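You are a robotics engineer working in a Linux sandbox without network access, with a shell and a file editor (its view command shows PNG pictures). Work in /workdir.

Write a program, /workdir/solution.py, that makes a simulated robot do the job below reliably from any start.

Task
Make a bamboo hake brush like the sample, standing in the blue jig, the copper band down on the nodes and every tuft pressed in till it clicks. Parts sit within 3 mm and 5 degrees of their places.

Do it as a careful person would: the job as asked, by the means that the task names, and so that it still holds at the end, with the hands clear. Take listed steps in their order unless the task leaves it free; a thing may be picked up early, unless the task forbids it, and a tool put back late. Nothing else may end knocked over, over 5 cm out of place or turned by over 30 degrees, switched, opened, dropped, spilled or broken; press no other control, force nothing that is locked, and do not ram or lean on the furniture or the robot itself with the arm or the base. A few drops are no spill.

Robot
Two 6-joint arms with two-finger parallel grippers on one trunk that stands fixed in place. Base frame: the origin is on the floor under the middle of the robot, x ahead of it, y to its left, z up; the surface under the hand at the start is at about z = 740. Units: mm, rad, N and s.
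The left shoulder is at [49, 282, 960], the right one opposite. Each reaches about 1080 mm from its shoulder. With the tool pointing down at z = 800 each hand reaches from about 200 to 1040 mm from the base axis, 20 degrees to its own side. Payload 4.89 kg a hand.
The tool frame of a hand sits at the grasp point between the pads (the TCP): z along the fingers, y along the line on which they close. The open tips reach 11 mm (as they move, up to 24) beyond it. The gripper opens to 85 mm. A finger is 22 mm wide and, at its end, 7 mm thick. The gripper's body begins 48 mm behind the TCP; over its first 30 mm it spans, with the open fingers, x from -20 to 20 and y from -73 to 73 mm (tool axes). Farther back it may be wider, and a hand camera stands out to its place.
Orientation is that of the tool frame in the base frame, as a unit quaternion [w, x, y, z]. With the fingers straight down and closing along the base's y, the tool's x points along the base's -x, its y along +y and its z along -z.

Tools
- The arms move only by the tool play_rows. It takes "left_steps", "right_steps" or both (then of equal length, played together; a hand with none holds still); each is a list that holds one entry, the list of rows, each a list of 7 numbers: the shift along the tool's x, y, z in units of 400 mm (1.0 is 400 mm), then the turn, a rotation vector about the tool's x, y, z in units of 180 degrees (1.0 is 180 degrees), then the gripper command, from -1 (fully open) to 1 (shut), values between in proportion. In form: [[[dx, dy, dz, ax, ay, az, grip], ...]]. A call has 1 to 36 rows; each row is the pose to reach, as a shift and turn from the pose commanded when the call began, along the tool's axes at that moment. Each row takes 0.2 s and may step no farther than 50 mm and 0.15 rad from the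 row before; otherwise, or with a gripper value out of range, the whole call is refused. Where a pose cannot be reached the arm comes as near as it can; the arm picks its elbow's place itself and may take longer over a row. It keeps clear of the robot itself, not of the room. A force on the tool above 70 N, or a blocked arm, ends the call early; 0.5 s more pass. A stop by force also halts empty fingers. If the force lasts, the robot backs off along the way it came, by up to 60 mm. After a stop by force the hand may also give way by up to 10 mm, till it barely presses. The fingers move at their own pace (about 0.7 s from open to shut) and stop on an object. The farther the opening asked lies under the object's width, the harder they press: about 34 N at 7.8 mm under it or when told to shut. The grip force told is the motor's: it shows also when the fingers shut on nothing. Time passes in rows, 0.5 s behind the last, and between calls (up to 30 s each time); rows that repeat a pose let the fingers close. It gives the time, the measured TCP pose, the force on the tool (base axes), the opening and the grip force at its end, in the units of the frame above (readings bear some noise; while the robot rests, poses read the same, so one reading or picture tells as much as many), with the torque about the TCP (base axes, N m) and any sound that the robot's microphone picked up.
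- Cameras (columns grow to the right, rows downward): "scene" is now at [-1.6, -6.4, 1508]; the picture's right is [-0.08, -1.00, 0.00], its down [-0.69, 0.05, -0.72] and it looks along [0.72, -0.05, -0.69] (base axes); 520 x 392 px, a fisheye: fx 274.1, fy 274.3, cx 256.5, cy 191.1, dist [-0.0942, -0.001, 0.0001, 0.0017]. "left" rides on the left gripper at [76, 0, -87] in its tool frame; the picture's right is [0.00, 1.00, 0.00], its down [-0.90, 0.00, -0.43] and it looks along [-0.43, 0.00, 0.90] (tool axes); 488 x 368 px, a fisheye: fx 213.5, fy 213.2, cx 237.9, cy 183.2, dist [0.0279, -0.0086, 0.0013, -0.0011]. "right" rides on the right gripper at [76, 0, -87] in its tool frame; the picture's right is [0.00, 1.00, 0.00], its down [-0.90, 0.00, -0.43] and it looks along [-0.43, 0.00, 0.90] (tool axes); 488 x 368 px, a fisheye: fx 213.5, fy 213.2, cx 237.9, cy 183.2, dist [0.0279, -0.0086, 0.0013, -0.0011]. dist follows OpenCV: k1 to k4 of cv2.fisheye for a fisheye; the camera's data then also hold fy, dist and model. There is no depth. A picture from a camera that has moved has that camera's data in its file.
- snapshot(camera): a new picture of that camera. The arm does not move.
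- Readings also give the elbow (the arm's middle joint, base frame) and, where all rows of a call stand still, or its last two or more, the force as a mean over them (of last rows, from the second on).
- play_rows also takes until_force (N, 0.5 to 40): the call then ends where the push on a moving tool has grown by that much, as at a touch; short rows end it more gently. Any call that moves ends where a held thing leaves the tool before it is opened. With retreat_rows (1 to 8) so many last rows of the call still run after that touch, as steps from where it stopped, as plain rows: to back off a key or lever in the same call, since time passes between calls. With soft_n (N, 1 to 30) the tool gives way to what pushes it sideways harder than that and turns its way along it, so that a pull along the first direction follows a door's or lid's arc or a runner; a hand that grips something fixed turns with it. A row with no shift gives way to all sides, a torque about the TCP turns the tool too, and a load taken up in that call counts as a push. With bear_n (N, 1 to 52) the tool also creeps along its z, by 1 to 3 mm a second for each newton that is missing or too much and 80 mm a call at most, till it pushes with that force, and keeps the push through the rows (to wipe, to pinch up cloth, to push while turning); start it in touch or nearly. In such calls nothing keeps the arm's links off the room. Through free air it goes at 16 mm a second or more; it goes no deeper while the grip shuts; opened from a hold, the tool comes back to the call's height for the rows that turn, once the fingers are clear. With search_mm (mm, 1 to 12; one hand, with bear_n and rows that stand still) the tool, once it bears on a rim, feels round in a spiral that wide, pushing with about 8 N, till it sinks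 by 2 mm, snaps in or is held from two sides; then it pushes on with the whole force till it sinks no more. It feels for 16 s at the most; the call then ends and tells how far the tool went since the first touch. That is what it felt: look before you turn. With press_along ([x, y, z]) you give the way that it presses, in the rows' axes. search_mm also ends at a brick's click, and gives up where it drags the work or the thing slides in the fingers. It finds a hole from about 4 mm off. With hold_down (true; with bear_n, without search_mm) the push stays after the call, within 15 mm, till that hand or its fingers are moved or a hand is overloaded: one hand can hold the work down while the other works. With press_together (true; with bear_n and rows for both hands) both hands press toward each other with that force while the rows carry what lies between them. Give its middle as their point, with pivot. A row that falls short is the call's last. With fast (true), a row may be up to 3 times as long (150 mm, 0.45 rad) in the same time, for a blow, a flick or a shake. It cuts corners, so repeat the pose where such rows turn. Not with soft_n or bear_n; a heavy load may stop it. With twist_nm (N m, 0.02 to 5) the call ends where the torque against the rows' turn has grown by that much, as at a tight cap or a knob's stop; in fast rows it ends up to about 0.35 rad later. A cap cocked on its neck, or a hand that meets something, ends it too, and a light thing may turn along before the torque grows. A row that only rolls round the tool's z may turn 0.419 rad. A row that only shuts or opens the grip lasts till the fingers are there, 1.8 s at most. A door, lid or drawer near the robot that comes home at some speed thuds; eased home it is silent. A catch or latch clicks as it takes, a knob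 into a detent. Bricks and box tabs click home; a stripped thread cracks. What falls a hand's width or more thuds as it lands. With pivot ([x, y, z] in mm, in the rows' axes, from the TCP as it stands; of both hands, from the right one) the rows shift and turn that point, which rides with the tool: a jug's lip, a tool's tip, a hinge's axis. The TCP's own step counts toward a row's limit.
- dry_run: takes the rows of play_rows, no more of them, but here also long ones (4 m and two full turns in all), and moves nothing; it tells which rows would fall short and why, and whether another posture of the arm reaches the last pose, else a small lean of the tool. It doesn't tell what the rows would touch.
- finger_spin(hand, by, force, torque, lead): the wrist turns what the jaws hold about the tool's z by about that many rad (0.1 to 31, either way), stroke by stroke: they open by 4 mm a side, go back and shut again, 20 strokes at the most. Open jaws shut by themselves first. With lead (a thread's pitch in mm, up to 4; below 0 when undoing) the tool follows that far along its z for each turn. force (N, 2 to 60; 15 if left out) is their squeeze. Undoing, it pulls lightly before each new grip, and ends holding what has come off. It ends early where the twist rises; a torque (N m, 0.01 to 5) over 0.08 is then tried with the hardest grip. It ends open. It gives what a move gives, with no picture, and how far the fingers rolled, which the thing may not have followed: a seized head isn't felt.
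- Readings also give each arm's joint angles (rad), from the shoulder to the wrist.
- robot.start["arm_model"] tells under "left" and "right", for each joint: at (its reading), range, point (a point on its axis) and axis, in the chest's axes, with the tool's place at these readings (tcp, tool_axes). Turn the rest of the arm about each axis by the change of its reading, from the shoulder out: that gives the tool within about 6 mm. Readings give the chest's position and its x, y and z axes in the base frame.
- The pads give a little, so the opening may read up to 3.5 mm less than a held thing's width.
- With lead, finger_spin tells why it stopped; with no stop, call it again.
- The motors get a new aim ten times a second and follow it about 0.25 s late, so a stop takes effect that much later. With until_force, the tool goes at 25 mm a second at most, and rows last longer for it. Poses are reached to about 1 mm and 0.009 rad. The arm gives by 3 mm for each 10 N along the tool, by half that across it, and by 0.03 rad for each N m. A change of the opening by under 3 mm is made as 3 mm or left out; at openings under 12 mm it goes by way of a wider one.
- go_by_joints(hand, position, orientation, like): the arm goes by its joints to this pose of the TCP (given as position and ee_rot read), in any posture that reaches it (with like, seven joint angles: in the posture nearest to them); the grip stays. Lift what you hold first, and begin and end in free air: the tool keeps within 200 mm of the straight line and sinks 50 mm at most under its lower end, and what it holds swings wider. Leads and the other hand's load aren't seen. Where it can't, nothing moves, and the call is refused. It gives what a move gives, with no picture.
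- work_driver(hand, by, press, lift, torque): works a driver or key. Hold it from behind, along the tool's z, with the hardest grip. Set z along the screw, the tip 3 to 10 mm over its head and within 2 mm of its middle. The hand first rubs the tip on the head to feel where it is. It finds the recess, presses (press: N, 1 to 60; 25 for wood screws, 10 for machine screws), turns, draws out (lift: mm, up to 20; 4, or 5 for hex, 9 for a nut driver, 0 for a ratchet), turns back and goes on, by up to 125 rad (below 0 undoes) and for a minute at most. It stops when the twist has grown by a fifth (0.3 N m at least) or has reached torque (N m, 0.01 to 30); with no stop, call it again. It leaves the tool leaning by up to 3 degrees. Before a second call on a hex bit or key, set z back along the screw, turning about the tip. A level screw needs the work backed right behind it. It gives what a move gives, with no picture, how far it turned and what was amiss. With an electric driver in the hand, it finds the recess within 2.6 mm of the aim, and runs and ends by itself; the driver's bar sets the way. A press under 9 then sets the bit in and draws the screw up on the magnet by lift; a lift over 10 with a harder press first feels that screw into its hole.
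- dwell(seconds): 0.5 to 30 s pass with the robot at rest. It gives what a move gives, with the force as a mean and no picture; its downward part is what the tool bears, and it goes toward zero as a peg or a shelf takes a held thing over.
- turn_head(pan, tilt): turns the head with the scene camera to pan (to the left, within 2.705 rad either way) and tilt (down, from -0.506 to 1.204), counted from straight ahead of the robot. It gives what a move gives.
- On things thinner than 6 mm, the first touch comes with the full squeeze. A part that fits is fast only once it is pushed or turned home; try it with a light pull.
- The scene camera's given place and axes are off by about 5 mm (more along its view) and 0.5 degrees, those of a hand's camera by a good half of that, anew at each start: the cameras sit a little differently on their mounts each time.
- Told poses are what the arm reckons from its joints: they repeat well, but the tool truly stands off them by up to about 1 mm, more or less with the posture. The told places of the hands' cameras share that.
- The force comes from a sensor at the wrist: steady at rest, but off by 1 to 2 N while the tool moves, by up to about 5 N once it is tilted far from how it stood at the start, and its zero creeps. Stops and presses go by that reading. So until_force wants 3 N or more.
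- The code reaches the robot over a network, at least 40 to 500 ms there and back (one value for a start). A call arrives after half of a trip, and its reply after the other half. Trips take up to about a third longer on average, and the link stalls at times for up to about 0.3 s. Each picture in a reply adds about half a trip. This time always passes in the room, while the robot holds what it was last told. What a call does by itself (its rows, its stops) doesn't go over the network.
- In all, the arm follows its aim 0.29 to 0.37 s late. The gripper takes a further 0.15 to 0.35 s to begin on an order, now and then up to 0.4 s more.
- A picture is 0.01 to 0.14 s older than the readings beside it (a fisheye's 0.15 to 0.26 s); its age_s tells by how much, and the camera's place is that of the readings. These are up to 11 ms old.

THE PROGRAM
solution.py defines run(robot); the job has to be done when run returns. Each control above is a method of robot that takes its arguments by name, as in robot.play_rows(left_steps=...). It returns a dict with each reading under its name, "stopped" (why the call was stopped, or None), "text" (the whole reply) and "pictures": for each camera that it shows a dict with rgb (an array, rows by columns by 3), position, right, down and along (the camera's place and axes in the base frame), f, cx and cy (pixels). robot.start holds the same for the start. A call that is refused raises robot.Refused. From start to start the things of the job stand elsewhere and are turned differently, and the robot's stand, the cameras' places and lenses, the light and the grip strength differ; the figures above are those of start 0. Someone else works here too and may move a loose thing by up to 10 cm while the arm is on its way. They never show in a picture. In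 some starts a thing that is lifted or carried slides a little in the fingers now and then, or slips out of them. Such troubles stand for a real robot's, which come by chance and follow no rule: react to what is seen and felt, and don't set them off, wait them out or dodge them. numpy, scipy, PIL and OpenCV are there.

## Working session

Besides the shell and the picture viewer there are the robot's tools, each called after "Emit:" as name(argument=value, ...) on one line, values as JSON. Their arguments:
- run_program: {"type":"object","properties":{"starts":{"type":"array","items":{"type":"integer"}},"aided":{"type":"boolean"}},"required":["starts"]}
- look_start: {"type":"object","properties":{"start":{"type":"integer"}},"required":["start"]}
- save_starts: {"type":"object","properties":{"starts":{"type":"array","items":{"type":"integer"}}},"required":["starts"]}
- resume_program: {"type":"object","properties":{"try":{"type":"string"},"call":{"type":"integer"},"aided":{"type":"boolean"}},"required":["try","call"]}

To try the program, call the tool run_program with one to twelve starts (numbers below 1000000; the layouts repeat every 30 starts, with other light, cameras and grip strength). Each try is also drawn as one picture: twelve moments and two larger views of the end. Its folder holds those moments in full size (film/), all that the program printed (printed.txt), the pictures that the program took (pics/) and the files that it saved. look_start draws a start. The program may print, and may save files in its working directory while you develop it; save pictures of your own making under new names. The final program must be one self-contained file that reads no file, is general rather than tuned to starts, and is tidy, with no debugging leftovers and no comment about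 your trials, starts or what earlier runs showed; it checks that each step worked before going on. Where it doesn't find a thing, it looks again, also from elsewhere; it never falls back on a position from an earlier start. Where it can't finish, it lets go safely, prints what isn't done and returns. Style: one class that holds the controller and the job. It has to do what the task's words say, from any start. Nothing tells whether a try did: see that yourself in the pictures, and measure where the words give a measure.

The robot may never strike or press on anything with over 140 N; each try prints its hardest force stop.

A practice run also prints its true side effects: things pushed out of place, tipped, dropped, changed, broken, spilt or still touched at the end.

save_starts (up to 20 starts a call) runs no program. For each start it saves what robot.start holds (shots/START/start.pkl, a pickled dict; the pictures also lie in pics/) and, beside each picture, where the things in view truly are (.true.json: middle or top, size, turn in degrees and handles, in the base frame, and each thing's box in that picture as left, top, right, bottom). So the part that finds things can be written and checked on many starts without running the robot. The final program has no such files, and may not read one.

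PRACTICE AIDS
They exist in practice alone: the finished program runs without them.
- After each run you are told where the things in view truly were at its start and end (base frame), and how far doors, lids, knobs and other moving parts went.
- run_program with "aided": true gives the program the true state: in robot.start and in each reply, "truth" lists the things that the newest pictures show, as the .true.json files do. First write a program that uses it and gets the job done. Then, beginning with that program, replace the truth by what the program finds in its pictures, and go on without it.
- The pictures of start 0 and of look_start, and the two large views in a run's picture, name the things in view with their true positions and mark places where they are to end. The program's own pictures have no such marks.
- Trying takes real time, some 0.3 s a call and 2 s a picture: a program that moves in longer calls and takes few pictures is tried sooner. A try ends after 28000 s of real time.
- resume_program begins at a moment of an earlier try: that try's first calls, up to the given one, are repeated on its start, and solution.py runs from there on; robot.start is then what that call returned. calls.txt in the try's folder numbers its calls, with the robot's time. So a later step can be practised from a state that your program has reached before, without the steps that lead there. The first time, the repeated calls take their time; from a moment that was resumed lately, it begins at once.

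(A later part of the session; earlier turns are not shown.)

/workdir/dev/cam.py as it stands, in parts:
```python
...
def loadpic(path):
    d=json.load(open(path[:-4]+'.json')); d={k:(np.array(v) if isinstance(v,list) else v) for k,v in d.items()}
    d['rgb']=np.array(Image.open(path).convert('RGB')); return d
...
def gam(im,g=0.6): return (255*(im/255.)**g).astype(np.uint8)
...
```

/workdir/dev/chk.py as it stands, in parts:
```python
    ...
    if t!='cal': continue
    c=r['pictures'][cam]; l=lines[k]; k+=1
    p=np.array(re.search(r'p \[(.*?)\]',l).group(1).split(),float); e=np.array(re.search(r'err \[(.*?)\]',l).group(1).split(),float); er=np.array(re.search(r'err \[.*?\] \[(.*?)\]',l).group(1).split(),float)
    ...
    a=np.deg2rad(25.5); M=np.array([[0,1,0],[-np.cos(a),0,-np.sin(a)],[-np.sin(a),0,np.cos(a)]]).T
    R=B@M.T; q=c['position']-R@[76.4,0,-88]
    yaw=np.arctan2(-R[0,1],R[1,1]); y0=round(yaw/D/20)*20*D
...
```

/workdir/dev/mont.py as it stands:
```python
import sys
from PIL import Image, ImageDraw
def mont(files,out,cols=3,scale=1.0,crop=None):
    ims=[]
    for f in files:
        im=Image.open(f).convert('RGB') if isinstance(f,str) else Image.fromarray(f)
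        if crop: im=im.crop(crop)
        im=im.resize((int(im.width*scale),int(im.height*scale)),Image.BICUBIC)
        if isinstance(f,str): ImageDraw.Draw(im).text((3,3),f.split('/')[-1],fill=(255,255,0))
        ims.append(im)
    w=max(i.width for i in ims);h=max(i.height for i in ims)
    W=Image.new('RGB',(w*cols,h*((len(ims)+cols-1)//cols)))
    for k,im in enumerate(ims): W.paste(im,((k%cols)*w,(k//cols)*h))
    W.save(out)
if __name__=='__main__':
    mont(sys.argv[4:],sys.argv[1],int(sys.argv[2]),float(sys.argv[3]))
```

View /workdir/v/a.png

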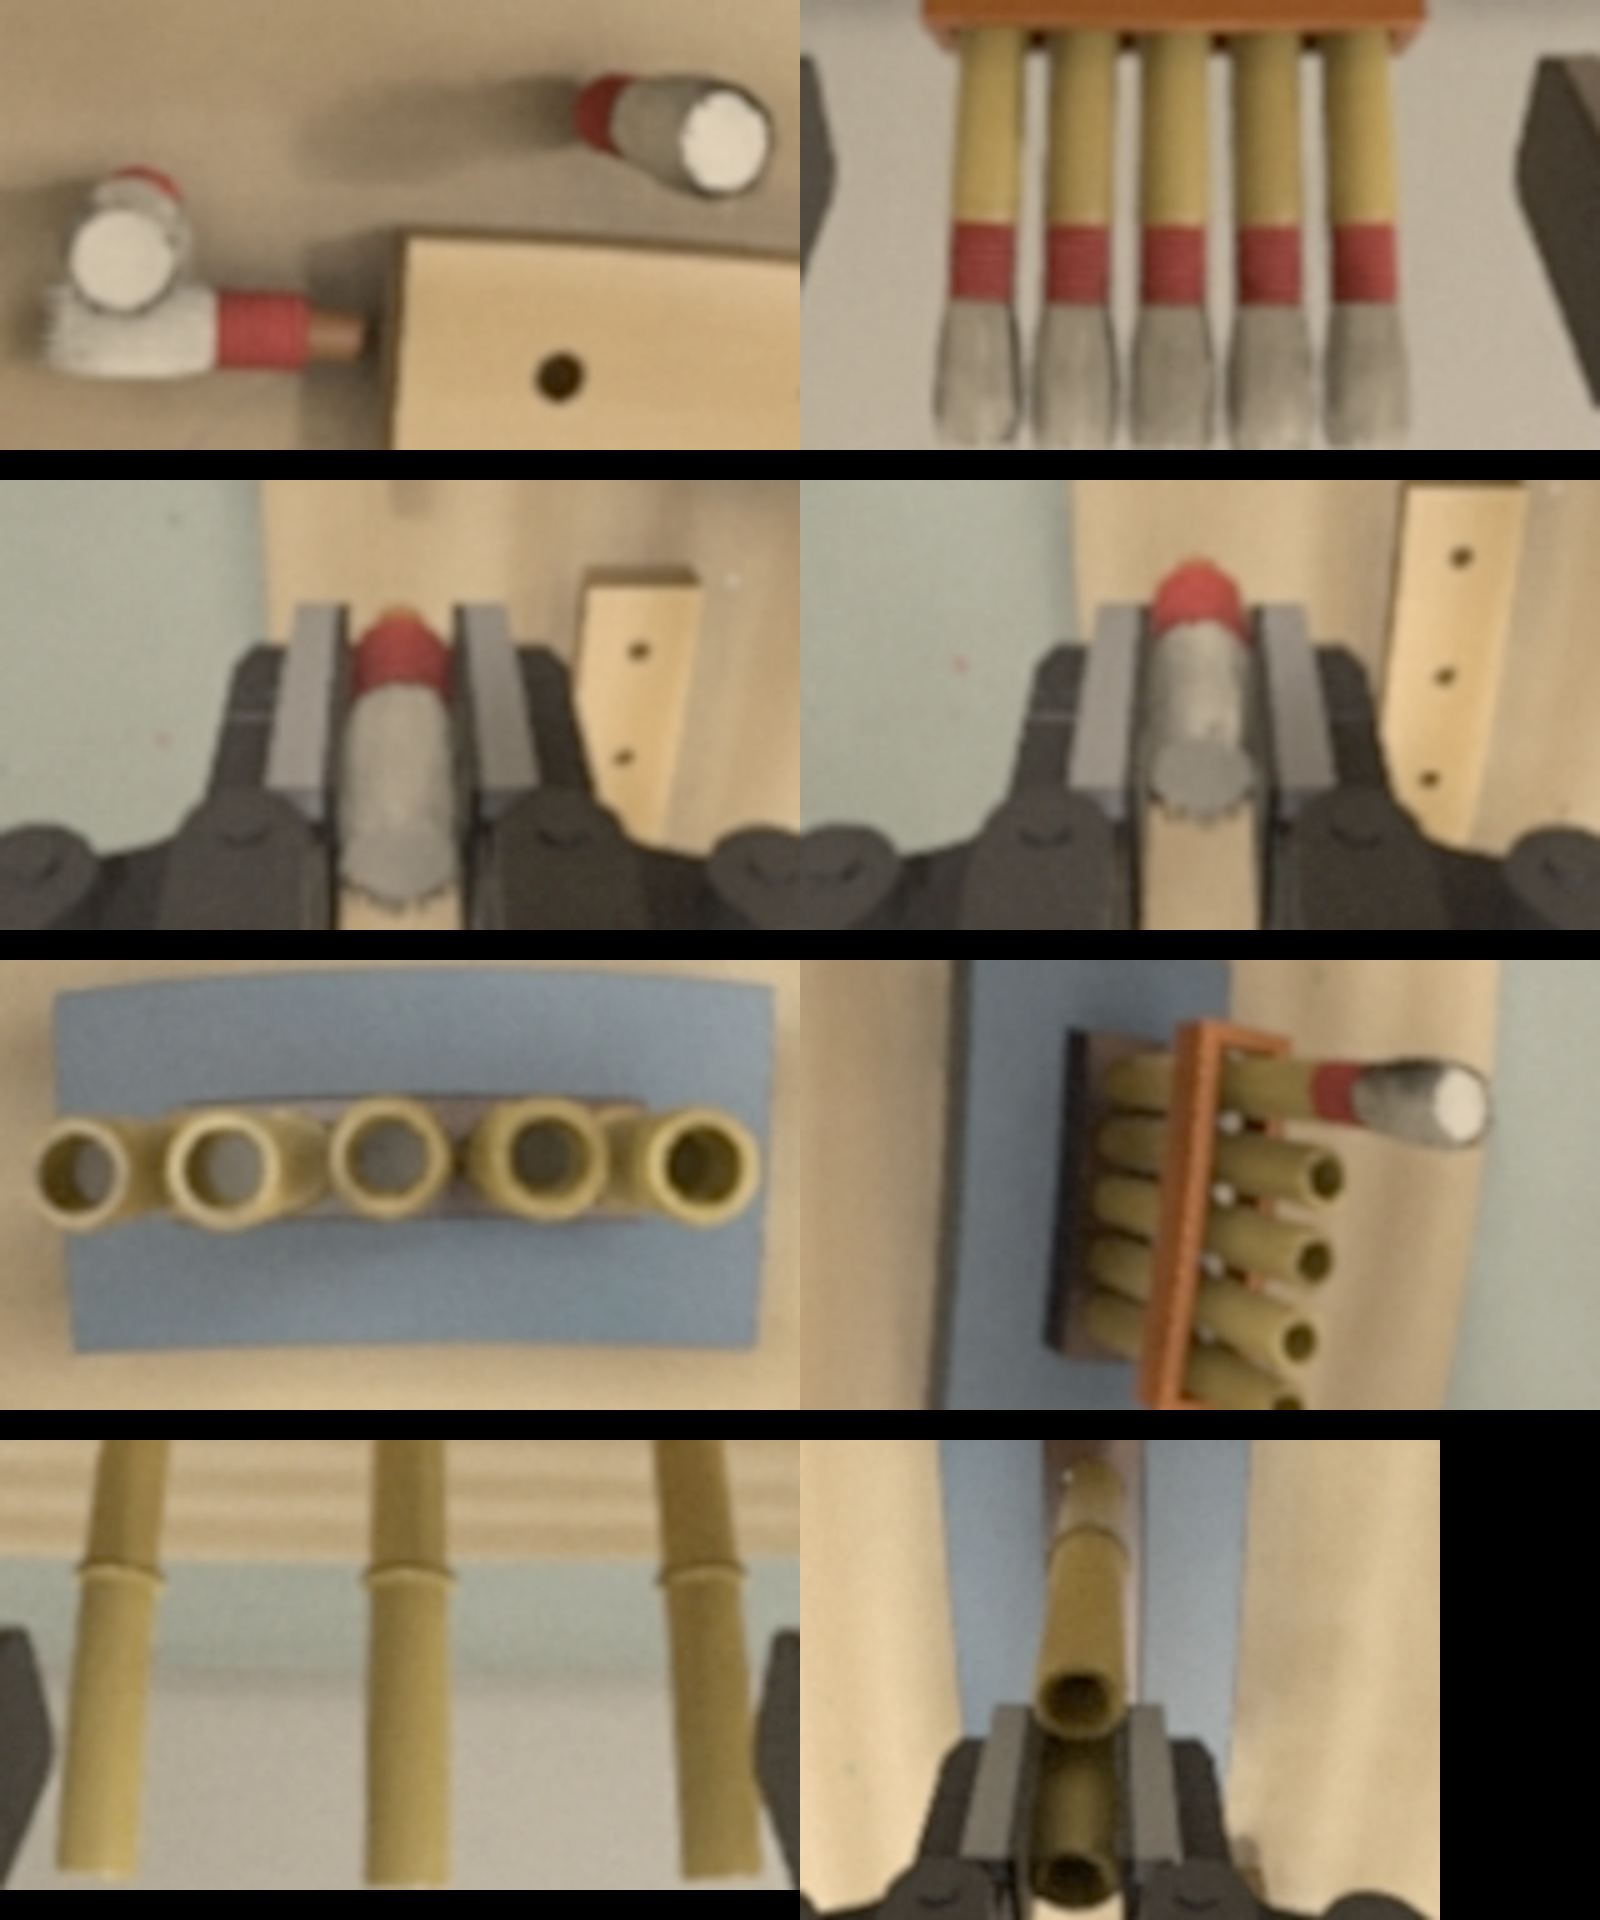

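```bash
mkdir -p /workdir/src && cd /workdir/src && cat > a_head.py <<'E'
"""Makes a bamboo hake brush in the jig: butt bar, five pipes, copper band, five tufts.

Lengths are in mm. Poses are 4 x 4 matrices in the board's frame: its origin lies on the parts
board under the middle of the jig, y runs along the jig's pocket and z points up. Things are
modelled as boxes and rods; the same models serve to find them in the hand cameras' pictures
and to keep the hands clear of them.
"""
from collections import namedtuple
from itertools import islice, product
from types import SimpleNamespace

import cv2
import numpy as np
from numpy.linalg import inv, norm
from scipy.ndimage import map_coordinates
from scipy.spatial.transform import Rotation

DEG = np.pi / 180
UP = np.array([0.0, 0.0, 1.0])

Solid = namedtuple('Solid', 'round face pose half')
Part = namedtuple('Part', 'count half solids width depth entry hover aside')
Transfer = namedtuple('Transfer', 'hand grasp opening goal final')


def frame(shift=(0, 0, 0), turn=(0, 0, 0)):
    pose = np.eye(4)
    pose[:3, :3] = cv2.Rodrigues(np.array(turn, float))[0]
    pose[:3, 3] = shift
    return pose


def turn_of(pose):
    return Rotation.from_matrix(pose[:3, :3]).as_rotvec()


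def apply(pose, points):
    return points @ pose[:3, :3].T + pose[:3, 3]


def nudged(pose, shift=(0, 0, 0), turn=(0, 0, 0)):
    """The pose shifted, and turned about its own origin, along the outer axes."""
    result = frame(turn=turn) @ pose
    result[:3, 3] = pose[:3, 3] + shift
    return result


def placed(pose, position):
    return nudged(pose, position - pose[:3, 3])


def distance(one, other):
    return norm(one[:3, 3] - other[:3, 3])


def wrapped(angle):
    return (angle + np.pi) % (2 * np.pi) - np.pi


def turn_between(one, other):
    """The least rotation vector that takes one direction to the other."""
    axis = np.cross(one, other)
    return axis / max(norm(axis), 1e-9) * np.arctan2(norm(axis), np.dot(one, other))


def downward(heading, pitch=0.0):
    """The tool pointing down, turned about the vertical and leant about its closing line."""
    return frame(turn=heading * UP) @ frame(turn=(0, np.pi + pitch, 0))


def heading_of(tool):
    return np.arctan2(-tool[0, 1], tool[1, 1])


def box(face, centre, half):
    return Solid(False, face, frame(centre), np.array(half, float))


def rod(face, radius, low, high, y=0):
    half = np.array([radius, radius, (high - low) / 2])
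    return Solid(True, face, frame((0, y, (low + high) / 2)), half)


def moved(solids, pose):
    return [solid._replace(pose=pose @ solid.pose) for solid in solids]


def thing_at(kind, pose):
    return SimpleNamespace(kind=kind, pose=pose)


SIDES = {'left': 1, 'right': -1}
SEARCH_CENTRE = (680, 0, 749)
PARKING = (430, 470, 1060)
CAMERA = np.array([76.0, 0.0, -87.0])
TIP = 24.5
CORNERS = np.array(list(product((-1, 1), repeat=3)))

# For each part: how many, half its size, its solids, its width in the fingers, how deep it is
# gripped, how far it goes into its seat, and how high over and how far beside the seat it waits.
ROW = 16.6 * np.arange(-2, 3)
NODE = 11.0
PARTS = {
    'bar': Part(1, np.array([12, 46, 14]),
                [box('walnut', (0, 0, 0), (12, 46, 14))]
                + [rod('hole', 7, 13, 14.05, y) for y in ROW],
                24.0, 12, 12, 12, 0),
    'pipe': Part(5, np.array([6.5, 6.5, 60]),
                 [rod('bamboo', 6.5, -60, 60), rod('bamboo', 7.8, NODE - 1, NODE + 1),
                  rod('hole', 4.5, -60.05, 60.05)],
                 12.8, 30, 24, 14, 14),
    'band': Part(1, np.array([11.5, 45, 7.5]),
                 [box('copper', (x, 0, 0), (2.25, 45, 7.5)) for x in (-9.25, 9.25)]
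                 + [box('copper', (0, y, 0), (11.5, 2.25, 7.5)) for y in (-42.75, 42.75)],
                 22.8, 13, 49, 14, 0),
    'tuft': Part(5, np.array([6.8, 6.8, 24.5]),
                 [rod('peg', 3.3, -24.5, -15.5), rod('red', 6, -15.5, -1.5),
                  rod('hair', 6.2, -1.5, 4.5), rod('hair', 7.2, 4.5, 21.5),
                  rod('hair', 6, 21.5, 24.4), rod('tip', 6, 24.4, 24.5)],
                 13.5, 24, 9, 22, 5),
    'jig': Part(0, np.array([40, 75, 13]), [box('iron', (0, 0, 0), (40, 75, 13))], 0, 0, 0, 0, 0),
}
JIG = frame((0, 0, 13))
SEATS = ([('bar', frame((0, 0, 28)))] + [('pipe', frame((0, y, 78))) for y in ROW]
         + [('band', frame((0, 0, 96.5)))] + [('tuft', frame((0, -y, 153.5))) for y in ROW])
SEAT_HEADINGS = {'bar': (-90, 90), 'pipe': (-90,), 'band': (-90, 90), 'tuft': (90,)}
BRUSH = [solid for kind, pose in SEATS for solid in moved(PARTS[kind].solids, pose)]

# The parts board with its two racks and the sample's stand.
BOARD = [box('table', (0, 0, -19), (900, 1200, 10)), box('wood', (0, 0, -4.5), (170, 450, 4.5)),
         box('wood', (-40, 244, 14), (20, 121, 14)), box('wood', (-40, -244, 8), (20, 121, 8)),
         box('wood', (120, -305, 13), (25, 65, 13))]
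SAMPLE = moved(BRUSH, frame((120, -305, -10)))
SUPPORTS = (-9, 0, 16, 26, 28)
RACK_SLOTS = ([('pipe', frame((-40, 148 + 48 * k, 64))) for k in range(5)]
              + [('tuft', frame((-40, -148 - 48 * k, 31.5))) for k in range(5)])

# Colours as log(R/G), log(G/B) and log brightness, less those of the board: means, then spreads.
COLOURS = {
    'wood': ((0.0, 0.0, -0.1), (0.04, 0.07, 0.3)),
    'table': ((-0.19, -0.22, -0.1), (0.03, 0.05, 0.3)),
    'iron': ((-0.33, -0.44, -0.6), (0.07, 0.1, 0.4)),
    'walnut': ((0.15, -0.15, -1.2), (0.1, 0.15, 0.35)),
    'copper': ((0.55, 0.4, -0.7), (0.17, 0.25, 0.4)),
    'bamboo': ((0.0, 0.55, -0.7), (0.07, 0.25, 0.4)),
    'red': ((0.85, -0.15, -0.8), (0.25, 0.13, 0.4)),
    'hair': ((-0.1, -0.15, -0.1), (0.04, 0.07, 0.45)),
    'hand': ((-0.12, -0.18, -1.6), (0.07, 0.12, 0.45)),
}
COLOUR_OF = {**{name: name for name in COLOURS}, 'tip': 'hair'}
KEY_COLOURS = {'bar': 'walnut', 'pipe': 'bamboo', 'band': 'copper', 'tuft': 'red', 'jig': 'iron'}


class BrushMaker:
    """The controller and the job. A step that goes wrong raises RuntimeError."""

    def __init__(self, robot):
        self.robot = robot
        self.reading = robot.start
        self.hand = 'left'
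        self.board = {hand: frame(SEARCH_CENTRE) for hand in SIDES}
        self.mount = {hand: np.eye(4) for hand in SIDES}
        self.aims = {hand: self.told(hand) for hand in SIDES}
        self.openings = {hand: 85.0 for hand in SIDES}
        self.wood = {}
        self.unexplored = [box('wood', (0, 0, 0), (900, 1200, 180))]
        self.built = []
        self.loose = []
        self.held = None

E
cat > b_model.py <<'E'
    # ---- What stands where ----

    @staticmethod
    def solids_of(things):
        return [s for thing in things for s in moved(PARTS[thing.kind].solids, thing.pose)]

    def fixtures(self):
        return BOARD + moved(PARTS['jig'].solids, JIG) + SAMPLE + self.solids_of(self.built)

    def others(self, thing=None):
        return self.solids_of([other for other in self.loose if other is not thing])

    @staticmethod
    def gripper(opening):
        """The hand's solids in the tool frame; the first four are the fingers."""
        tip = np.interp(opening, (24, 45, 60, 85), (TIP, 22, 19.2, 11.2))
        links = ((11, 7.5, tip - 8, tip), (11, 13, tip - 30, tip - 8),
                 (14, 22, tip - 44, tip - 30), (20, 34, -55, tip - 42))
        solids = [box('hand', (0, side * (opening + thick) / 2, (back + front) / 2),
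                      (wide, thick / 2, (front - back) / 2))
                  for wide, thick, back, front in links for side in (-1, 1)]
        return solids + [box('hand', (0, 0, -63), (20, 73, 15)),
                         box('hand', (0, 0, -91), (32, 73, 13)),
                         box('hand', (69, 0, -103), (31, 20, 21)),
                         box('hand', (-44, 0, -102), (14, 21, 19)),
                         rod('hand', 45, -290, -101)]

    @staticmethod
    def skin(solids, spacing):
        """Points all over the surface of the solids."""
        clouds = []
        for solid in solids:
            ticks = [np.linspace(-1, 1, int(2 * half / spacing) + 2) for half in solid.half]
            grid = np.stack(np.meshgrid(*ticks), -1).reshape(-1, 3)
            grid = grid[abs(grid).max(1) == 1]
            if solid.round:
                grid[:, :2] /= np.maximum(norm(grid[:, :2], axis=1), 1)[:, None]
            clouds.append(apply(solid.pose, grid * solid.half))
        return np.vstack(clouds)

    @staticmethod
    def height_map(solids, margin):
        """The solids, widened by the margin, seen from above at 1 mm a cell."""
        ring = np.array([(np.cos(a), np.sin(a), z)
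                         for a in np.arange(16) * np.pi / 8 for z in (-1, 1)])
        shapes = []
        for solid in solids:
            points = apply(solid.pose, (ring if solid.round else CORNERS) * solid.half)
            outline = (points[:, None, :2] + margin * ring[::2, :2]).reshape(-1, 2) + (500, 800)
            shapes.append((points[:, 2].max(), cv2.convexHull(np.int32(np.round(outline)))))
        heights = np.full((1601, 1001), -9, np.float32)
        for top, outline in sorted(shapes, key=lambda shape: shape[0]):
            cv2.fillConvexPoly(heights, outline, float(top))
        return heights

    @staticmethod
    def height_at(heights, points):
        cells = np.clip(np.round(points[..., :2] + (500, 800)), 0, (1000, 1600)).astype(int)
        return heights[cells[..., 1], cells[..., 0]]

    def clearance(self, heights, points):
        return (points[:, 2] - self.height_at(heights, points)).min()

    def posture(self, hand, tool):
        """Whether the arm reaches the pose, the way it then points, and points on its wrist."""
        board = self.board[hand]
        pose = board @ tool
        side = SIDES[hand]
        shoulder = np.array(self.reading['chest position']) + (60, 420 * side, 0)
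        wrist = pose[:3, 3] - 242 * pose[:3, 2]
        x, y, _ = wrist - shoulder
        pan = np.arctan2(y, x) + side * np.arcsin(134 / max(np.hypot(x, y), 135))
        ahead = np.array([np.cos(pan), np.sin(pan), 0])
        across = np.cross(UP, ahead)
        link = np.cross(pose[:3, 2], across)
        joint = wrist - 100 * link / max(norm(link), 1e-6)
        reach = np.hypot((joint - shoulder) @ ahead, joint[2] - shoulder[2])
        fits = (250 < reach < 795 and norm(link) > 0.45
                and abs(wrapped(heading_of(pose) - pan)) < 145 * DEG)
        spine = np.vstack([np.linspace(wrist, joint, 3),
                           np.linspace(joint, joint + 170 * side * across, 5)])
        points = (spine[:, None] + 50 * CORNERS[::2]).reshape(-1, 3)
        return fits, pan - turn_of(board)[2], apply(inv(board), points)

    @staticmethod
    def levelled(kind, pose):
        """The nearest pose in which the part would rest on a flat surface."""
        if kind in ('pipe', 'tuft'):
            axis = pose[:3, 2]
            if abs(axis[2]) < 0.7:
                flat = np.cross(UP, axis)
                pose = nudged(pose, turn=np.arctan2(flat @ pose[:3, 1], flat @ pose[:3, 0]) * axis)
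        index = abs(pose[2, :3]).argmax()
        return nudged(pose, turn=turn_between(pose[:3, index] * np.sign(pose[2, index]), UP))

    @staticmethod
    def half_height(kind, pose):
        return abs(pose[2, :3]) @ PARTS[kind].half

    @staticmethod
    def flips_needed(kind, pose):
        """Quarter turns about the closing line that the part needs to be upright."""
        upward = abs(pose[2, 2]) if kind == 'band' else pose[2, 2]
        if upward > 0.7:
            return 0
        if kind in ('pipe', 'tuft'):
            return 1 if upward > -0.7 else 2
        return 1 if abs(pose[2, 1]) > 0.7 else 2

E
cat > c_motion.py <<'E'
    # ---- Moving ----

    def told(self, hand):
        w, x, y, z = self.reading[hand + '_ee_rot']
        return frame(self.reading[hand + '_position'], Rotation.from_quat([x, y, z, w]).as_rotvec())

    def tool(self):
        return inv(self.board[self.hand]) @ self.told(self.hand)

    def aim(self):
        return inv(self.board[self.hand]) @ self.aims[self.hand]

    def width(self):
        return self.reading[self.hand + '_grip_width']

    def force(self):
        return self.board[self.hand][:3, :3].T @ self.reading[self.hand + '_ft_force']

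    def between(self, start, end, step):
        """Poses from start to end, turning the way that the wrist's range allows."""
        pans = [self.posture(self.hand, pose)[1] for pose in (start, end)]
        first, last = (pan + wrapped(heading_of(pose) - pan) for pose, pan in zip((start, end), pans))
        lean = turn_of(end @ inv(frame(turn=(last - first) * UP) @ start))
        shift = end[:3, 3] - start[:3, 3]
        count = int(max(norm(shift) / step, np.hypot(last - first, norm(lean)) / 0.13)) + 1
        return [nudged(nudged(start, part * shift, part * (last - first) * UP),
                       turn=frame(turn=(part - 1) * (last - first) * UP)[:3, :3] @ (part * lean))
                for part in np.arange(1, count + 1) / count]

    def path(self, *legs):
        """Rows' poses along legs, each a pose and the step in mm with which to get there."""
        poses = [self.aim()]
        for pose, step in legs:
            poses += self.between(poses[-1], pose, step)
        return poses[1:]

    def play(self, poses, openings=None, touch=None):
        """Moves the hand through the poses; tells whether a touch of so many N ended the move."""
        hand = self.hand
        todo = list(zip(poses, openings or [self.openings[hand]] * len(poses)))
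        while todo:
            back, rows = inv(self.aim()), [[0.0] * 7]
            for pose, opening in todo[:36]:
                turn = turn_of(back @ pose) / np.pi
                if len(rows) > 1 and norm(turn - rows[-1][3:6]) > 0.146 / np.pi:
                    break
                rows.append([*(back @ pose)[:3, 3] / 400, *turn, 1 - 2 * opening / 85])
            last, self.openings[hand] = todo[len(rows) - 2]
            todo = todo[len(rows) - 1:]
            options = {'until_force': touch} if touch else {}
            self.reading = self.robot.play_rows(
                **{hand + '_steps': [np.array(rows[1:]).tolist()]}, **options)
            tool = self.tool()
            astray = norm(turn_of(tool @ inv(last))) > 1.5 * DEG
            self.aims[hand] = self.board[hand] @ (tool if astray else placed(last, tool[:3, 3]))
            if self.held and self.width() < self.held.width - 4:
                self.held = None
                raise RuntimeError('the part slipped out of the fingers')
            if self.reading['stopped'] and touch:
                return True
            if self.reading['stopped'] or (not touch and (astray or distance(tool, last) > 6)):
                raise RuntimeError(f"the {hand} arm fell short ({self.reading['stopped']})")
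        return False

    def set_opening(self, opening):
        self.play([self.aim()] * 2, [opening] * 2)

    def travel(self, goal, opening=None):
        """Goes to the pose through free air, over whatever stands in the way."""
        start, before = self.aim(), self.openings[self.hand]
        opening = before if opening is None else opening
        solids = self.gripper(self.width() if self.held else max(before, opening))
        if self.held:
            solids += moved(PARTS[self.held.kind].solids, self.held.pose)
        points = self.skin(solids, 12)
        heights = self.height_map(self.fixtures() + self.others() + self.unexplored, 9)
        line = [start] + self.between(start, goal, 12)
        gaps = [self.clearance(heights, np.vstack([apply(pose, points),
                                                   self.posture(self.hand, pose)[2]])) - 10
                for pose in line]
        lift, rest = [], self.between(start, goal, 45)
        if min(gaps) < 0:
            level = max(pose[2, 3] - gap for pose, gap in zip(line, gaps))
            rise = max(level - start[2, 3], 0)
            over_start = nudged(start, rise * UP)
            over_goal = nudged(goal, max(level - goal[2, 3], 0) * UP)
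            if rise:
                lift = self.path((nudged(start, min(rise, 26) * UP), 14), (over_start, 45))
            rest = self.between(over_start, over_goal, 45) + self.between(over_goal, goal, 35)
            rest = lift[-1:] + rest
        rest += [goal] * 2
        self.play(lift + rest, [before] * len(lift) + [opening] * len(rest))

    def park(self):
        x, y, z = PARKING
        goal = placed(downward(0), (x, y * SIDES[self.hand], z))
        if distance(self.aims[self.hand], goal) > 10:
            self.travel(inv(self.board[self.hand]) @ goal)

    def use(self, hand):
        """Makes this hand the working one, with the other out of its way."""
        if hand != self.hand:
            self.park()
            self.hand = hand

    def hands_for(self, position):
        y = apply(self.board[self.hand], position)[1]
        return sorted(SIDES, key=lambda hand: -SIDES[hand] * y - 200 * (hand == self.hand))

    @staticmethod
    def camera_over(point, heading, share=1.0):
        """The tool pose that puts the camera at the point, or only part of the way towards it."""
        tool = downward(heading)
        return placed(tool, np.array(point) - tool[:3, :3] @ (CAMERA * (share, 1, 1)))

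E
cat > d_vision.py <<'E'
    # ---- Seeing ----

    def look(self):
        """A picture from the working hand, with each pixel's chance of having each colour."""
        hand = self.hand
        shot = self.robot.snapshot(camera=hand)['pictures'][hand]
        axes = np.column_stack([shot['right'], shot['down'], shot['along']])
        image = cv2.GaussianBlur(shot['rgb'].astype(np.float32), (0, 0), 0.7)
        logs = np.log(image + 2)
        tone = np.dstack([-np.diff(logs), np.log(image.mean(-1) + 2)])
        wood = tone[(abs(tone - (0.21, 0.37, 5.0)) < (0.11, 0.11, 0.7)).all(-1)]
        if len(wood) > 4000 or hand not in self.wood:
            self.wood[hand] = np.median(wood, 0) if len(wood) else np.array([0.2, 0.35, 5.0])
        tone = np.float32(tone - self.wood[hand])
        odds = {name: np.exp(-(((tone - mean) / spread) ** 2).sum(-1) / 2) / np.prod(spread)
                for name, (mean, spread) in zip(COLOURS, np.float32(list(COLOURS.values())))}
        total = sum(odds.values()) + 0.05
        return SimpleNamespace(
            hand=hand, lens=shot, image=image, light=tone[..., 2],
            chance={name: value / total for name, value in odds.items()},
            told=frame(shot['position'], Rotation.from_matrix(axes).as_rotvec()),
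            gripper=moved(self.gripper(self.width()), self.told(hand)))

    def eye(self, view):
        return inv(self.board[view.hand]) @ view.told @ self.mount[view.hand]

    def fingers_in(self, view):
        return moved(view.gripper[:10], inv(self.board[view.hand]))

    @staticmethod
    def bend(lens, angle):
        return angle * np.polyval([*lens['dist'][::-1], 1], angle ** 2)

    def project(self, view, eye, points):
        lens = view.lens
        local = (points - eye[:3, 3]) @ eye[:3, :3]
        off = np.maximum(norm(local[..., :2], axis=-1, keepdims=True), 1e-9)
        bent = self.bend(lens, np.minimum(np.arctan2(off, local[..., 2:]), 1.5))
        return local[..., :2] / off * bent * (lens['f'], lens['fy']) + (lens['cx'], lens['cy'])

    def rays(self, view, eye, pixels):
        lens = view.lens
        flat = (pixels - (lens['cx'], lens['cy'])) / (lens['f'], lens['fy'])
        bent = np.maximum(norm(flat, axis=-1, keepdims=True), 1e-9)
        table = np.linspace(0, 1.5, 300)
        angle = np.interp(bent, self.bend(lens, table), table)
        return np.concatenate([flat / bent * np.sin(angle), np.cos(angle)], -1) @ eye[:3, :3].T

    @staticmethod
    def in_picture(view, pixels):
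        height, width = view.light.shape
        centre = np.array([width - 1, height - 1]) / 2
        return (abs(pixels - centre) < centre - 3).all(-1) & (norm(pixels - centre, axis=-1) < 228)

    @staticmethod
    def trace(solids, origins, rays):
        """For each ray, the distance to the first solid that it meets and that solid's index."""
        depth, index = np.full(len(rays), np.inf), np.full(len(rays), -1)
        for number, solid in enumerate(solids):
            axes = solid.pose[:3, :3].T
            start = axes @ np.atleast_2d(origins - solid.pose[:3, 3]).T
            way = axes @ rays.T + 1e-12
            middle, spread = -start / way, solid.half[:, None] / abs(way)
            if solid.round:
                square = way[0] ** 2 + way[1] ** 2
                middle[:2] = -(start[0] * way[0] + start[1] * way[1]) / square
                gap = middle[0] ** 2 - (start[0] ** 2 + start[1] ** 2 - solid.half[0] ** 2) / square
                spread[:2] = np.sign(gap) * np.sqrt(abs(gap))
            enter, leave = (middle - spread).max(0), (middle + spread).min(0)
            hit = (enter < leave) & (enter > 0) & (enter < depth)
            depth[hit], index[hit] = enter[hit], number
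        return depth, index

    @staticmethod
    def towards(solids, origin, rays):
        """Those of the solids that may lie in the bundle of rays."""
        middle = rays.mean(0) / norm(rays.mean(0))
        cone = np.arccos(np.clip((rays @ middle).min(), -1, 1))
        offsets = np.array([solid.pose[:3, 3] for solid in solids]).reshape(-1, 3) - origin
        sizes = np.array([norm(solid.half) for solid in solids])
        ranges = norm(offsets, axis=1)
        angles = np.arccos(np.clip(offsets @ middle / ranges, -1, 1))
        near = (ranges < sizes) | (angles < cone + np.arcsin(np.minimum(sizes / ranges, 1)))
        return [solid for solid, keep in zip(solids, near) if keep]

    def judge(self, kind, poses, views, around, taken=()):
        """A function that tells how well a pose near these explains the pictures.

        It gives the score, the share of the part's pixels that have the right colour, and their
        number. Pixels hidden by the solids around, or showing the taken ones, do not count.
        """
        part = PARTS[kind]
        corners = np.vstack([apply(pose, CORNERS * (part.half + 7)) for pose in poses])
        bundles = []
        for view in views:
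            eye = self.eye(view)
            outline = self.project(view, eye, corners)
            low = np.maximum(outline.min(0), 0).astype(int)
            high = np.minimum(outline.max(0), view.light.shape[::-1]).astype(int)
            if (high <= low).any():
                continue
            stride = int(np.sqrt(np.prod(high - low) / 2500)) + 1
            pixels = np.mgrid[low[0]:high[0]:stride, low[1]:high[1]:stride].reshape(2, -1).T
            pixels = pixels[self.in_picture(view, pixels)]
            if not len(pixels):
                continue
            rays, origin = self.rays(view, eye, pixels), eye[:3, 3]
            limit = self.trace(self.towards(around + self.fingers_in(view), origin, rays),
                               origin, rays)[0] + 1
            if taken:
                limit[self.trace(self.towards(taken, origin, rays), origin, rays)[1] >= 0] = 0
            at = pixels[:, 1], pixels[:, 0]
            chances = [view.chance[COLOUR_OF[s.face]][at] if s.face in COLOUR_OF
                       else np.full(len(rays), 0.5) for s in part.solids]
            bundles.append(np.column_stack([np.tile(origin, (len(rays), 1)), rays, limit,
                                            np.full(len(rays), stride ** 2), view.light[at], *chances]))
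        data = np.vstack(bundles or [np.zeros((0, 9 + len(part.solids)))])
        origins, rays, (limit, area, light), chances = data[:, :3], data[:, 3:6], data[:, 6:9].T, data[:, 9:]
        holes = np.array([solid.face == 'hole' for solid in part.solids])
        plain = np.array([solid.face in COLOUR_OF for solid in part.solids])

        def verdict(pose):
            depth, index = self.trace(moved(part.solids, pose), origins, rays)
            seen = np.flatnonzero(depth < limit)
            body, hollow = seen[plain[index[seen]]], seen[holes[index[seen]]]
            if not len(body):
                return 0.0, 0.0, 0.0
            size = area[body].sum()
            share = chances[body, index[body]] @ area[body] / size
            score = (2 * share - 0.9) * size
            if len(hollow):
                darker = light[body].mean() - light[hollow].mean()
                score += area[hollow].sum() * np.clip(2 * darker, -1, 1.5)
            return score, share, size
        return verdict

    @staticmethod
    def freedoms(kind, pose, tumbled=False):
        """Ways in which a resting part can be off, each about 1 mm at the part's ends."""
        part = PARTS[kind]
        ways = np.diag([1, 1, 1, *[1 / part.half.max()] * 3])
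        if tumbled:
            return ways
        standing_rod = part.solids[0].round and abs(pose[2, 2]) > 0.7
        return ways[[0, 1] if standing_rod else [0, 1, 5]]

    @staticmethod
    def align(verdict, pose, ways, steps=(4, 2, 1, 0.5)):
        """Slides the pose along the ways as long as that explains the pictures better."""
        best = verdict(pose)[0]
        for step in steps:
            for _ in range(6):
                before = best
                for way in step * np.vstack([ways, -ways]):
                    trial = nudged(pose, way[:3], way[3:])
                    score = verdict(trial)[0]
                    if score > best:
                        pose, best = trial, score
                if best == before:
                    break
        return pose

    @staticmethod
    def contours(solid, origin):
        """Points and directions along the solid's edges and, for a rod, its outline."""
        half, lines = solid.half, []
        if solid.round:
            angles = np.arange(40) * np.pi / 20
            circle = np.column_stack([np.cos(angles), np.sin(angles), 0 * angles])
            lines += [(circle * half + z * UP, np.cross(UP, circle)) for z in (-half[2], half[2])]
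            x, y, _ = apply(inv(solid.pose), origin)
            spread = np.arccos(min(half[0] / max(np.hypot(x, y), 1e-6), 1))
            sides = np.arctan2(y, x) + np.array([-spread, spread])
            rails = [(2, half * (np.cos(a), np.sin(a), 0)) for a in sides] if spread else []
        else:
            rails = [(axis, half * corner * (np.arange(3) != axis))
                     for axis in range(3) for corner in CORNERS if corner[axis] > 0]
        for axis, middle in rails:
            along = np.outer(np.arange(1.5 - half[axis], half[axis] - 1, 1.5), np.eye(3)[axis])
            lines.append((middle + along, np.tile(np.eye(3)[axis], (len(along), 1))))
        points, directions = map(np.vstack, zip(*lines))
        return apply(solid.pose, points), directions @ solid.pose[:3, :3].T

    def match_edges(self, view, kind, pose, around):
        """Finds the part's edges in the picture near where the pose puts them.

        Gives the edge points in the part's frame, the pixels where they are seen, the
        directions across the edges, and weights.
        """
        eye = self.eye(view)
        origin = eye[:3, 3]
        own = moved(PARTS[kind].solids, pose)
        points, directions = map(np.vstack, zip(*(self.contours(solid, origin) for solid in own)))
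        pixels = self.project(view, eye, points)
        along = self.project(view, eye, points + 0.1 * directions) - pixels
        normals = along[:, ::-1] * (1, -1) / np.maximum(norm(along, axis=1), 1e-9)[:, None]
        keep = self.in_picture(view, pixels) & (norm(along, axis=1) > 0.02)

        sides = np.array([0, -1.6, -0.5, 0.5, 1.6])[:, None, None]
        rays = self.rays(view, eye, pixels + sides * normals).reshape(-1, 3)
        scene = [solid._replace(half=solid.half - 0.02) for solid in own]
        scene += self.towards(around + self.fingers_in(view), origin, rays)
        depth, index = (result.reshape(5, -1) for result in self.trace(scene, origin, rays))
        names = sorted({solid.face for solid in scene} | {'hand'})
        faces = np.array([names.index(solid.face) for solid in scene] + [-1])[index[1:]]
        reach = norm(points - origin, axis=1)
        keep &= (depth[0] > reach - 0.5) & (faces != names.index('hand')).all(0)
        keep &= (faces[0] == faces[1]) & (faces[1] != faces[2]) & (faces[2] == faces[3])
        keep &= np.maximum(depth[2], depth[3]) > reach + 2 * (index[2:4] >= len(own)).any(0) - 2 * (
            index[2:4] < len(own)).all(0)
        normals[faces[1] > faces[2]] *= -1
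        points, pixels, normals = points[keep], pixels[keep], normals[keep]
        pairs = np.sort(faces[1:3, keep], 0).T @ (100, 1)

        offsets = np.arange(-2.5, 2.6, 0.25)
        samples = pixels[:, None] + offsets[:, None] * normals[:, None]
        profiles = np.stack([map_coordinates(view.image[..., channel], samples.T[::-1], order=3,
                                             prefilter=False, mode='nearest').T
                             for channel in range(3)], -1)
        slopes, weights = np.zeros(profiles.shape[:2]), np.zeros(len(points))
        for pair in np.unique(pairs):
            group = pairs == pair
            contrast = (profiles[group, 15] - profiles[group, 5]).mean(0)
            slopes[group] = np.gradient(profiles[group] @ contrast / (norm(contrast) + 1e-6), 0.25, axis=1)
            weights[group] = 1 / max(group.sum(), 25)
        peak = slopes[:, 1:-1].argmax(1) + 1
        left, top, right = (slopes[np.arange(len(peak)), peak + k] for k in (-1, 0, 1))
        found = offsets[peak] + 0.125 * (right - left) / np.maximum(2 * top - left - right, 1e-6)
        good = (top >= np.maximum(left, right)) & (top > 1.5)
        weights *= top ** 2 / (top ** 2 + 36)
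        return (apply(inv(pose), points[good]), (pixels + found[:, None] * normals)[good],
                normals[good], weights[good])

    def solve(self, model, matches, spreads):
        """The parameters, expected within their spreads, that lay the edges where they are seen.

        For each view's matches, the model turns the parameters into the poses of eye and part.
        """
        def errors(values):
            gaps = []
            for view, (points, pixels, normals, _) in matches:
                eye, pose = model(view, values)
                gaps.append(((self.project(view, eye, apply(pose, points)) - pixels) * normals).sum(1))
            return np.concatenate(gaps)

        weights = np.concatenate([match[3] for _, match in matches]) / 0.08 ** 2
        prior = np.diag(1 / np.square(spreads))
        values = np.zeros(len(spreads))
        for scale in (4, 1.5, 0.7, 0.4, 0.4):
            gaps = errors(values)
            slopes = np.array([errors(values + 0.01 * unit) - gaps for unit in np.eye(len(values))]) / 0.01
            weighted = slopes * weights / (1 + (gaps / scale) ** 2)
            values = values - np.linalg.solve(weighted @ slopes.T + prior,
                                              weighted @ gaps + prior @ values)
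        return values

    def sharpen(self, kind, expected, pose, views, around, ways, spreads):
        """Fits the part's edges, starting from the pose, within the spreads of the expected one."""
        def model(view, values):
            twist = values @ ways
            return self.eye(view), nudged(expected, twist[:3], twist[3:])

        for _ in range(2):
            matches = [(view, self.match_edges(view, kind, pose, around)) for view in views]
            pose = model(views[0], self.solve(model, matches, spreads))[1]
        return pose

    def measure(self, thing, views):
        """Updates the pose of a resting thing from close pictures; the last one is the newest."""
        kind, around = thing.kind, self.fixtures() + self.others(thing)
        ways = self.freedoms(kind, thing.pose, getattr(thing, 'tumbled', False) and len(views) > 1)
        pose = self.align(self.judge(kind, [thing.pose], views, around), thing.pose, ways, (2, 1, 0.5))
        if self.judge(kind, [pose], views[-1:], around)(pose)[1] < 0.5:
            raise RuntimeError(f'the {kind} is not where it was')
        thing.pose = self.sharpen(kind, pose, pose, views, around, ways, [1.5] * len(ways))

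    def guesses(self, kind, view, heights):
        """For each patch of the part's colour, the poses at rest in which the part would show it."""
        part, eye = PARTS[kind], self.eye(view)
        mask = np.uint8(view.chance[KEY_COLOURS[kind]] > 0.5)
        if kind != 'tuft':
            mask = cv2.morphologyEx(mask, cv2.MORPH_OPEN, np.ones((2, 2)))
        _, _, stats, centres = cv2.connectedComponentsWithStats(mask)
        areas, centres = stats[1:, cv2.CC_STAT_AREA], centres[1:]
        order = [k for k in np.argsort(-areas) if areas[k] >= (5 if kind == 'tuft' else 40)]
        key = next(s.pose[:3, 3] for s in part.solids if s.face == KEY_COLOURS[kind]) * (0, 0, 1)
        stances = [np.eye(4)]
        if kind != 'jig':
            stances += [frame(turn=(np.pi / 2, 0, 0))]
        if kind in ('bar', 'band'):
            stances += [frame(turn=(0, np.pi / 2, 0))]
        if kind == 'bar':
            stances += [frame(turn=(0, np.pi, 0))]
        for k in order[:16]:
            ray = self.rays(view, eye, centres[k])
            if ray[2] > -0.3 or not self.in_picture(view, centres[k]):
                continue
            for stance, support in product(stances, SUPPORTS if heights is not None else (0,)):
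                level = support + self.half_height(kind, stance) + apply(stance, key)[2]
                point = eye[:3, 3] + ray * (level - eye[2, 3]) / ray[2]
                if heights is not None and not (
                        abs(self.height_at(heights, point + 8 * CORNERS) - support) < 1).any():
                    continue
                alike = part.solids[0].round and stance[2, 2] > 0.7
                turns = [nudged(stance, turn=yaw * DEG * UP) for yaw in range(0, 1 if alike else 360, 15)]
                yield point, [placed(pose, point - apply(pose, key)) for pose in turns]

    def find(self, kind, views, hints, around, heights=None):
        """The parts of this kind that the pictures show, best first; hints are poses to try."""
        groups = [(pose[:3, 3], [pose]) for pose in hints]
        for view in views:
            origin = self.eye(view)[:3, 3]
            blockers = around + self.fingers_in(view)
            for point, poses in self.guesses(kind, view, heights):
                reach = norm(point - origin)
                hidden = self.trace(blockers, origin, (point - origin)[None] / reach)[0][0] < reach - 8
                tried = any(norm(point - other) < 6 and abs(poses[0][2] - others[0][2]).max() < 1
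                            and len(others) == len(poses) for other, others in groups)
                if not hidden and not tried:
                    groups.append((point, poses))
        offers = []
        for _, poses in groups:
            verdict = self.judge(kind, poses, views, around)
            pose = max(poses, key=lambda option: verdict(option)[0])
            if verdict(pose)[1] > 0.25:
                verdict = self.judge(kind, [pose], views, around)
                pose = self.align(verdict, pose, self.freedoms(kind, pose), (4, 2, 1))
                offers.append((verdict(pose)[0], pose))
        found = []
        for score, pose in sorted(offers, key=lambda offer: -offer[0]):
            if score > 0 and all(distance(pose, other.pose) > 11 for other in found):
                own, share, size = self.judge(kind, [pose], views, around, self.solids_of(found))(pose)
                if own > 0.4 * score and share > 0.55 and size > 80:
                    found.append(thing_at(kind, pose))
        return found

E
cat a_head.py b_model.py c_motion.py d_vision.py > ../dev/core.py; cd ..; python3 -c "
import sys; sys.path.insert(0,'dev'); import core"
```

```text
(no output)
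```

```bash
cd /workdir; wc -l src/* dev/core.py; cat > dev/off.py <<'E'
import sys,pickle,json,time,os; sys.path.insert(0,'dev')
import numpy as np, cv2
src=''.join(open('src/'+f).read() for f in sorted(os.listdir('src')) if f.endswith('.py'))
open('dev/core.py','w').write(src)
from core import *
from cam import loadpic, gam
from mont import mont
np.set_printoptions(suppress=True,precision=2,linewidth=200)
a=np.deg2rad(25.5); CAMT=np.eye(4); CAMT[:3,:3]=np.array([[0,1,0],[-np.cos(a),0,-np.sin(a)],[-np.sin(a),0,np.cos(a)]]).T; CAMT[:3,3]=[76.4,0,-87.5]
class Fake:
    def __init__(s): s.start=pickle.load(open('shots/0/start.pkl','rb')); s.shot=None
    def snapshot(s,camera): return {'pictures':{camera:s.shot}}
def maker():
    m=BrushMaker(Fake()); m.reading=dict(m.reading); m.unexplored=[]; return m
def view(m,hand,shot,width=85,reading=None):
    m.hand=hand; m.robot.shot=shot
    if reading is not None: m.reading=dict(m.reading,**reading)
    else:
        c=np.eye(4); c[:3,:3]=np.c_[shot['right'],shot['down'],shot['along']]; c[:3,3]=shot['position']; t=c@inv(CAMT)
        q=Rotation.from_matrix(t[:3,:3]).as_quat()
        m.reading[hand+'_position']=t[:3,3]; m.reading[hand+'_ee_rot']=[q[3],*q[:3]]; m.reading[hand+'_grip_width']=width
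    v=m.look(); v.tool=m.tool(); return v
def start0():
    m=maker()
    m.board={'left':frame((649.9,-15,749)),'right':frame((650.8,-14.6,749))}
    M0={'left':[5.0,-0.73,1.3,0.06,0.1,0.1],'right':[-0.8,0,-4.45,-0.2,-0.23,-0.5]}
    m.mount={h:frame(M0[h][:3],np.array(M0[h][3:])/100) for h in M0}
    return m
def old(m,run,name,width=85):
    return view(m,name.split('_')[1],loadpic(f'runs/00{run}_start0/pics/{name}.png'),width)
def overlay(m,v,solids,scale=2,crop=None,g=.7):
    h,w=v.light.shape; x0,y0,x1,y1=crop or (0,0,w,h)
    im=gam(cv2.resize(v.lens['rgb'][y0:y1,x0:x1],None,fx=scale,fy=scale,interpolation=cv2.INTER_CUBIC),g)
    X,Y=np.meshgrid((np.arange(im.shape[1])+.5)/scale-.5+x0,(np.arange(im.shape[0])+.5)/scale-.5+y0)
    eye=m.eye(v); idx=m.trace(solids,eye[:3,3],m.rays(v,eye,np.stack([X,Y],-1).reshape(-1,2)))[1].reshape(X.shape)
    e=(idx!=np.roll(idx,1,0))|(idx!=np.roll(idx,1,1)); im[e]=(im[e]*.4+np.array([0,255,255])*.6).astype(np.uint8)
    return im
PAL={'wood':(210,170,110),'table':(130,160,130),'iron':(0,0,255),'walnut':(120,0,160),'copper':(255,120,0),'bamboo':(255,255,0),'red':(255,0,0),'hair':(255,255,255),'hand':(50,50,50)}
def classes(v):
    return np.clip(sum(v.chance[k][...,None]*np.array(PAL[k]) for k in PAL),0,255).astype(np.uint8)
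def desc(t):
    p=t.pose if hasattr(t,'pose') else t
    return '%s %s z-axis %s yaw %.1f'%(getattr(t,'kind',''),np.round(p[:3,3],2),np.round(p[:3,2],3),np.rad2deg(np.arctan2(p[1,1],p[0,1])))
E
cat > dev/t1.py <<'E'
from off import *
m=start0(); ims=[]
for run,n,w in [(4,'003_right',85),(4,'016_right',85),(4,'023_right',85),(4,'029_left',85),(6,'054_left',13),(7,'161_right',13)]:
    t=time.time(); v=old(m,run,n,w); print(time.time()-t)
    ims+=[overlay(m,v,m.fixtures()+m.fingers_in(v),1),classes(v)]
mont(ims,'v/a.png',4)
E
python3 dev/t1.py
```

```text
  170 src/a_head.py
  109 src/b_model.py
  115 src/c_motion.py
  336 src/d_vision.py
  730 dev/core.py
 1460 total
0.10472559928894043
0.048555850982666016
0.06815719604492188
0.0670769214630127
0.07050418853759766
0.06715774536132812
```

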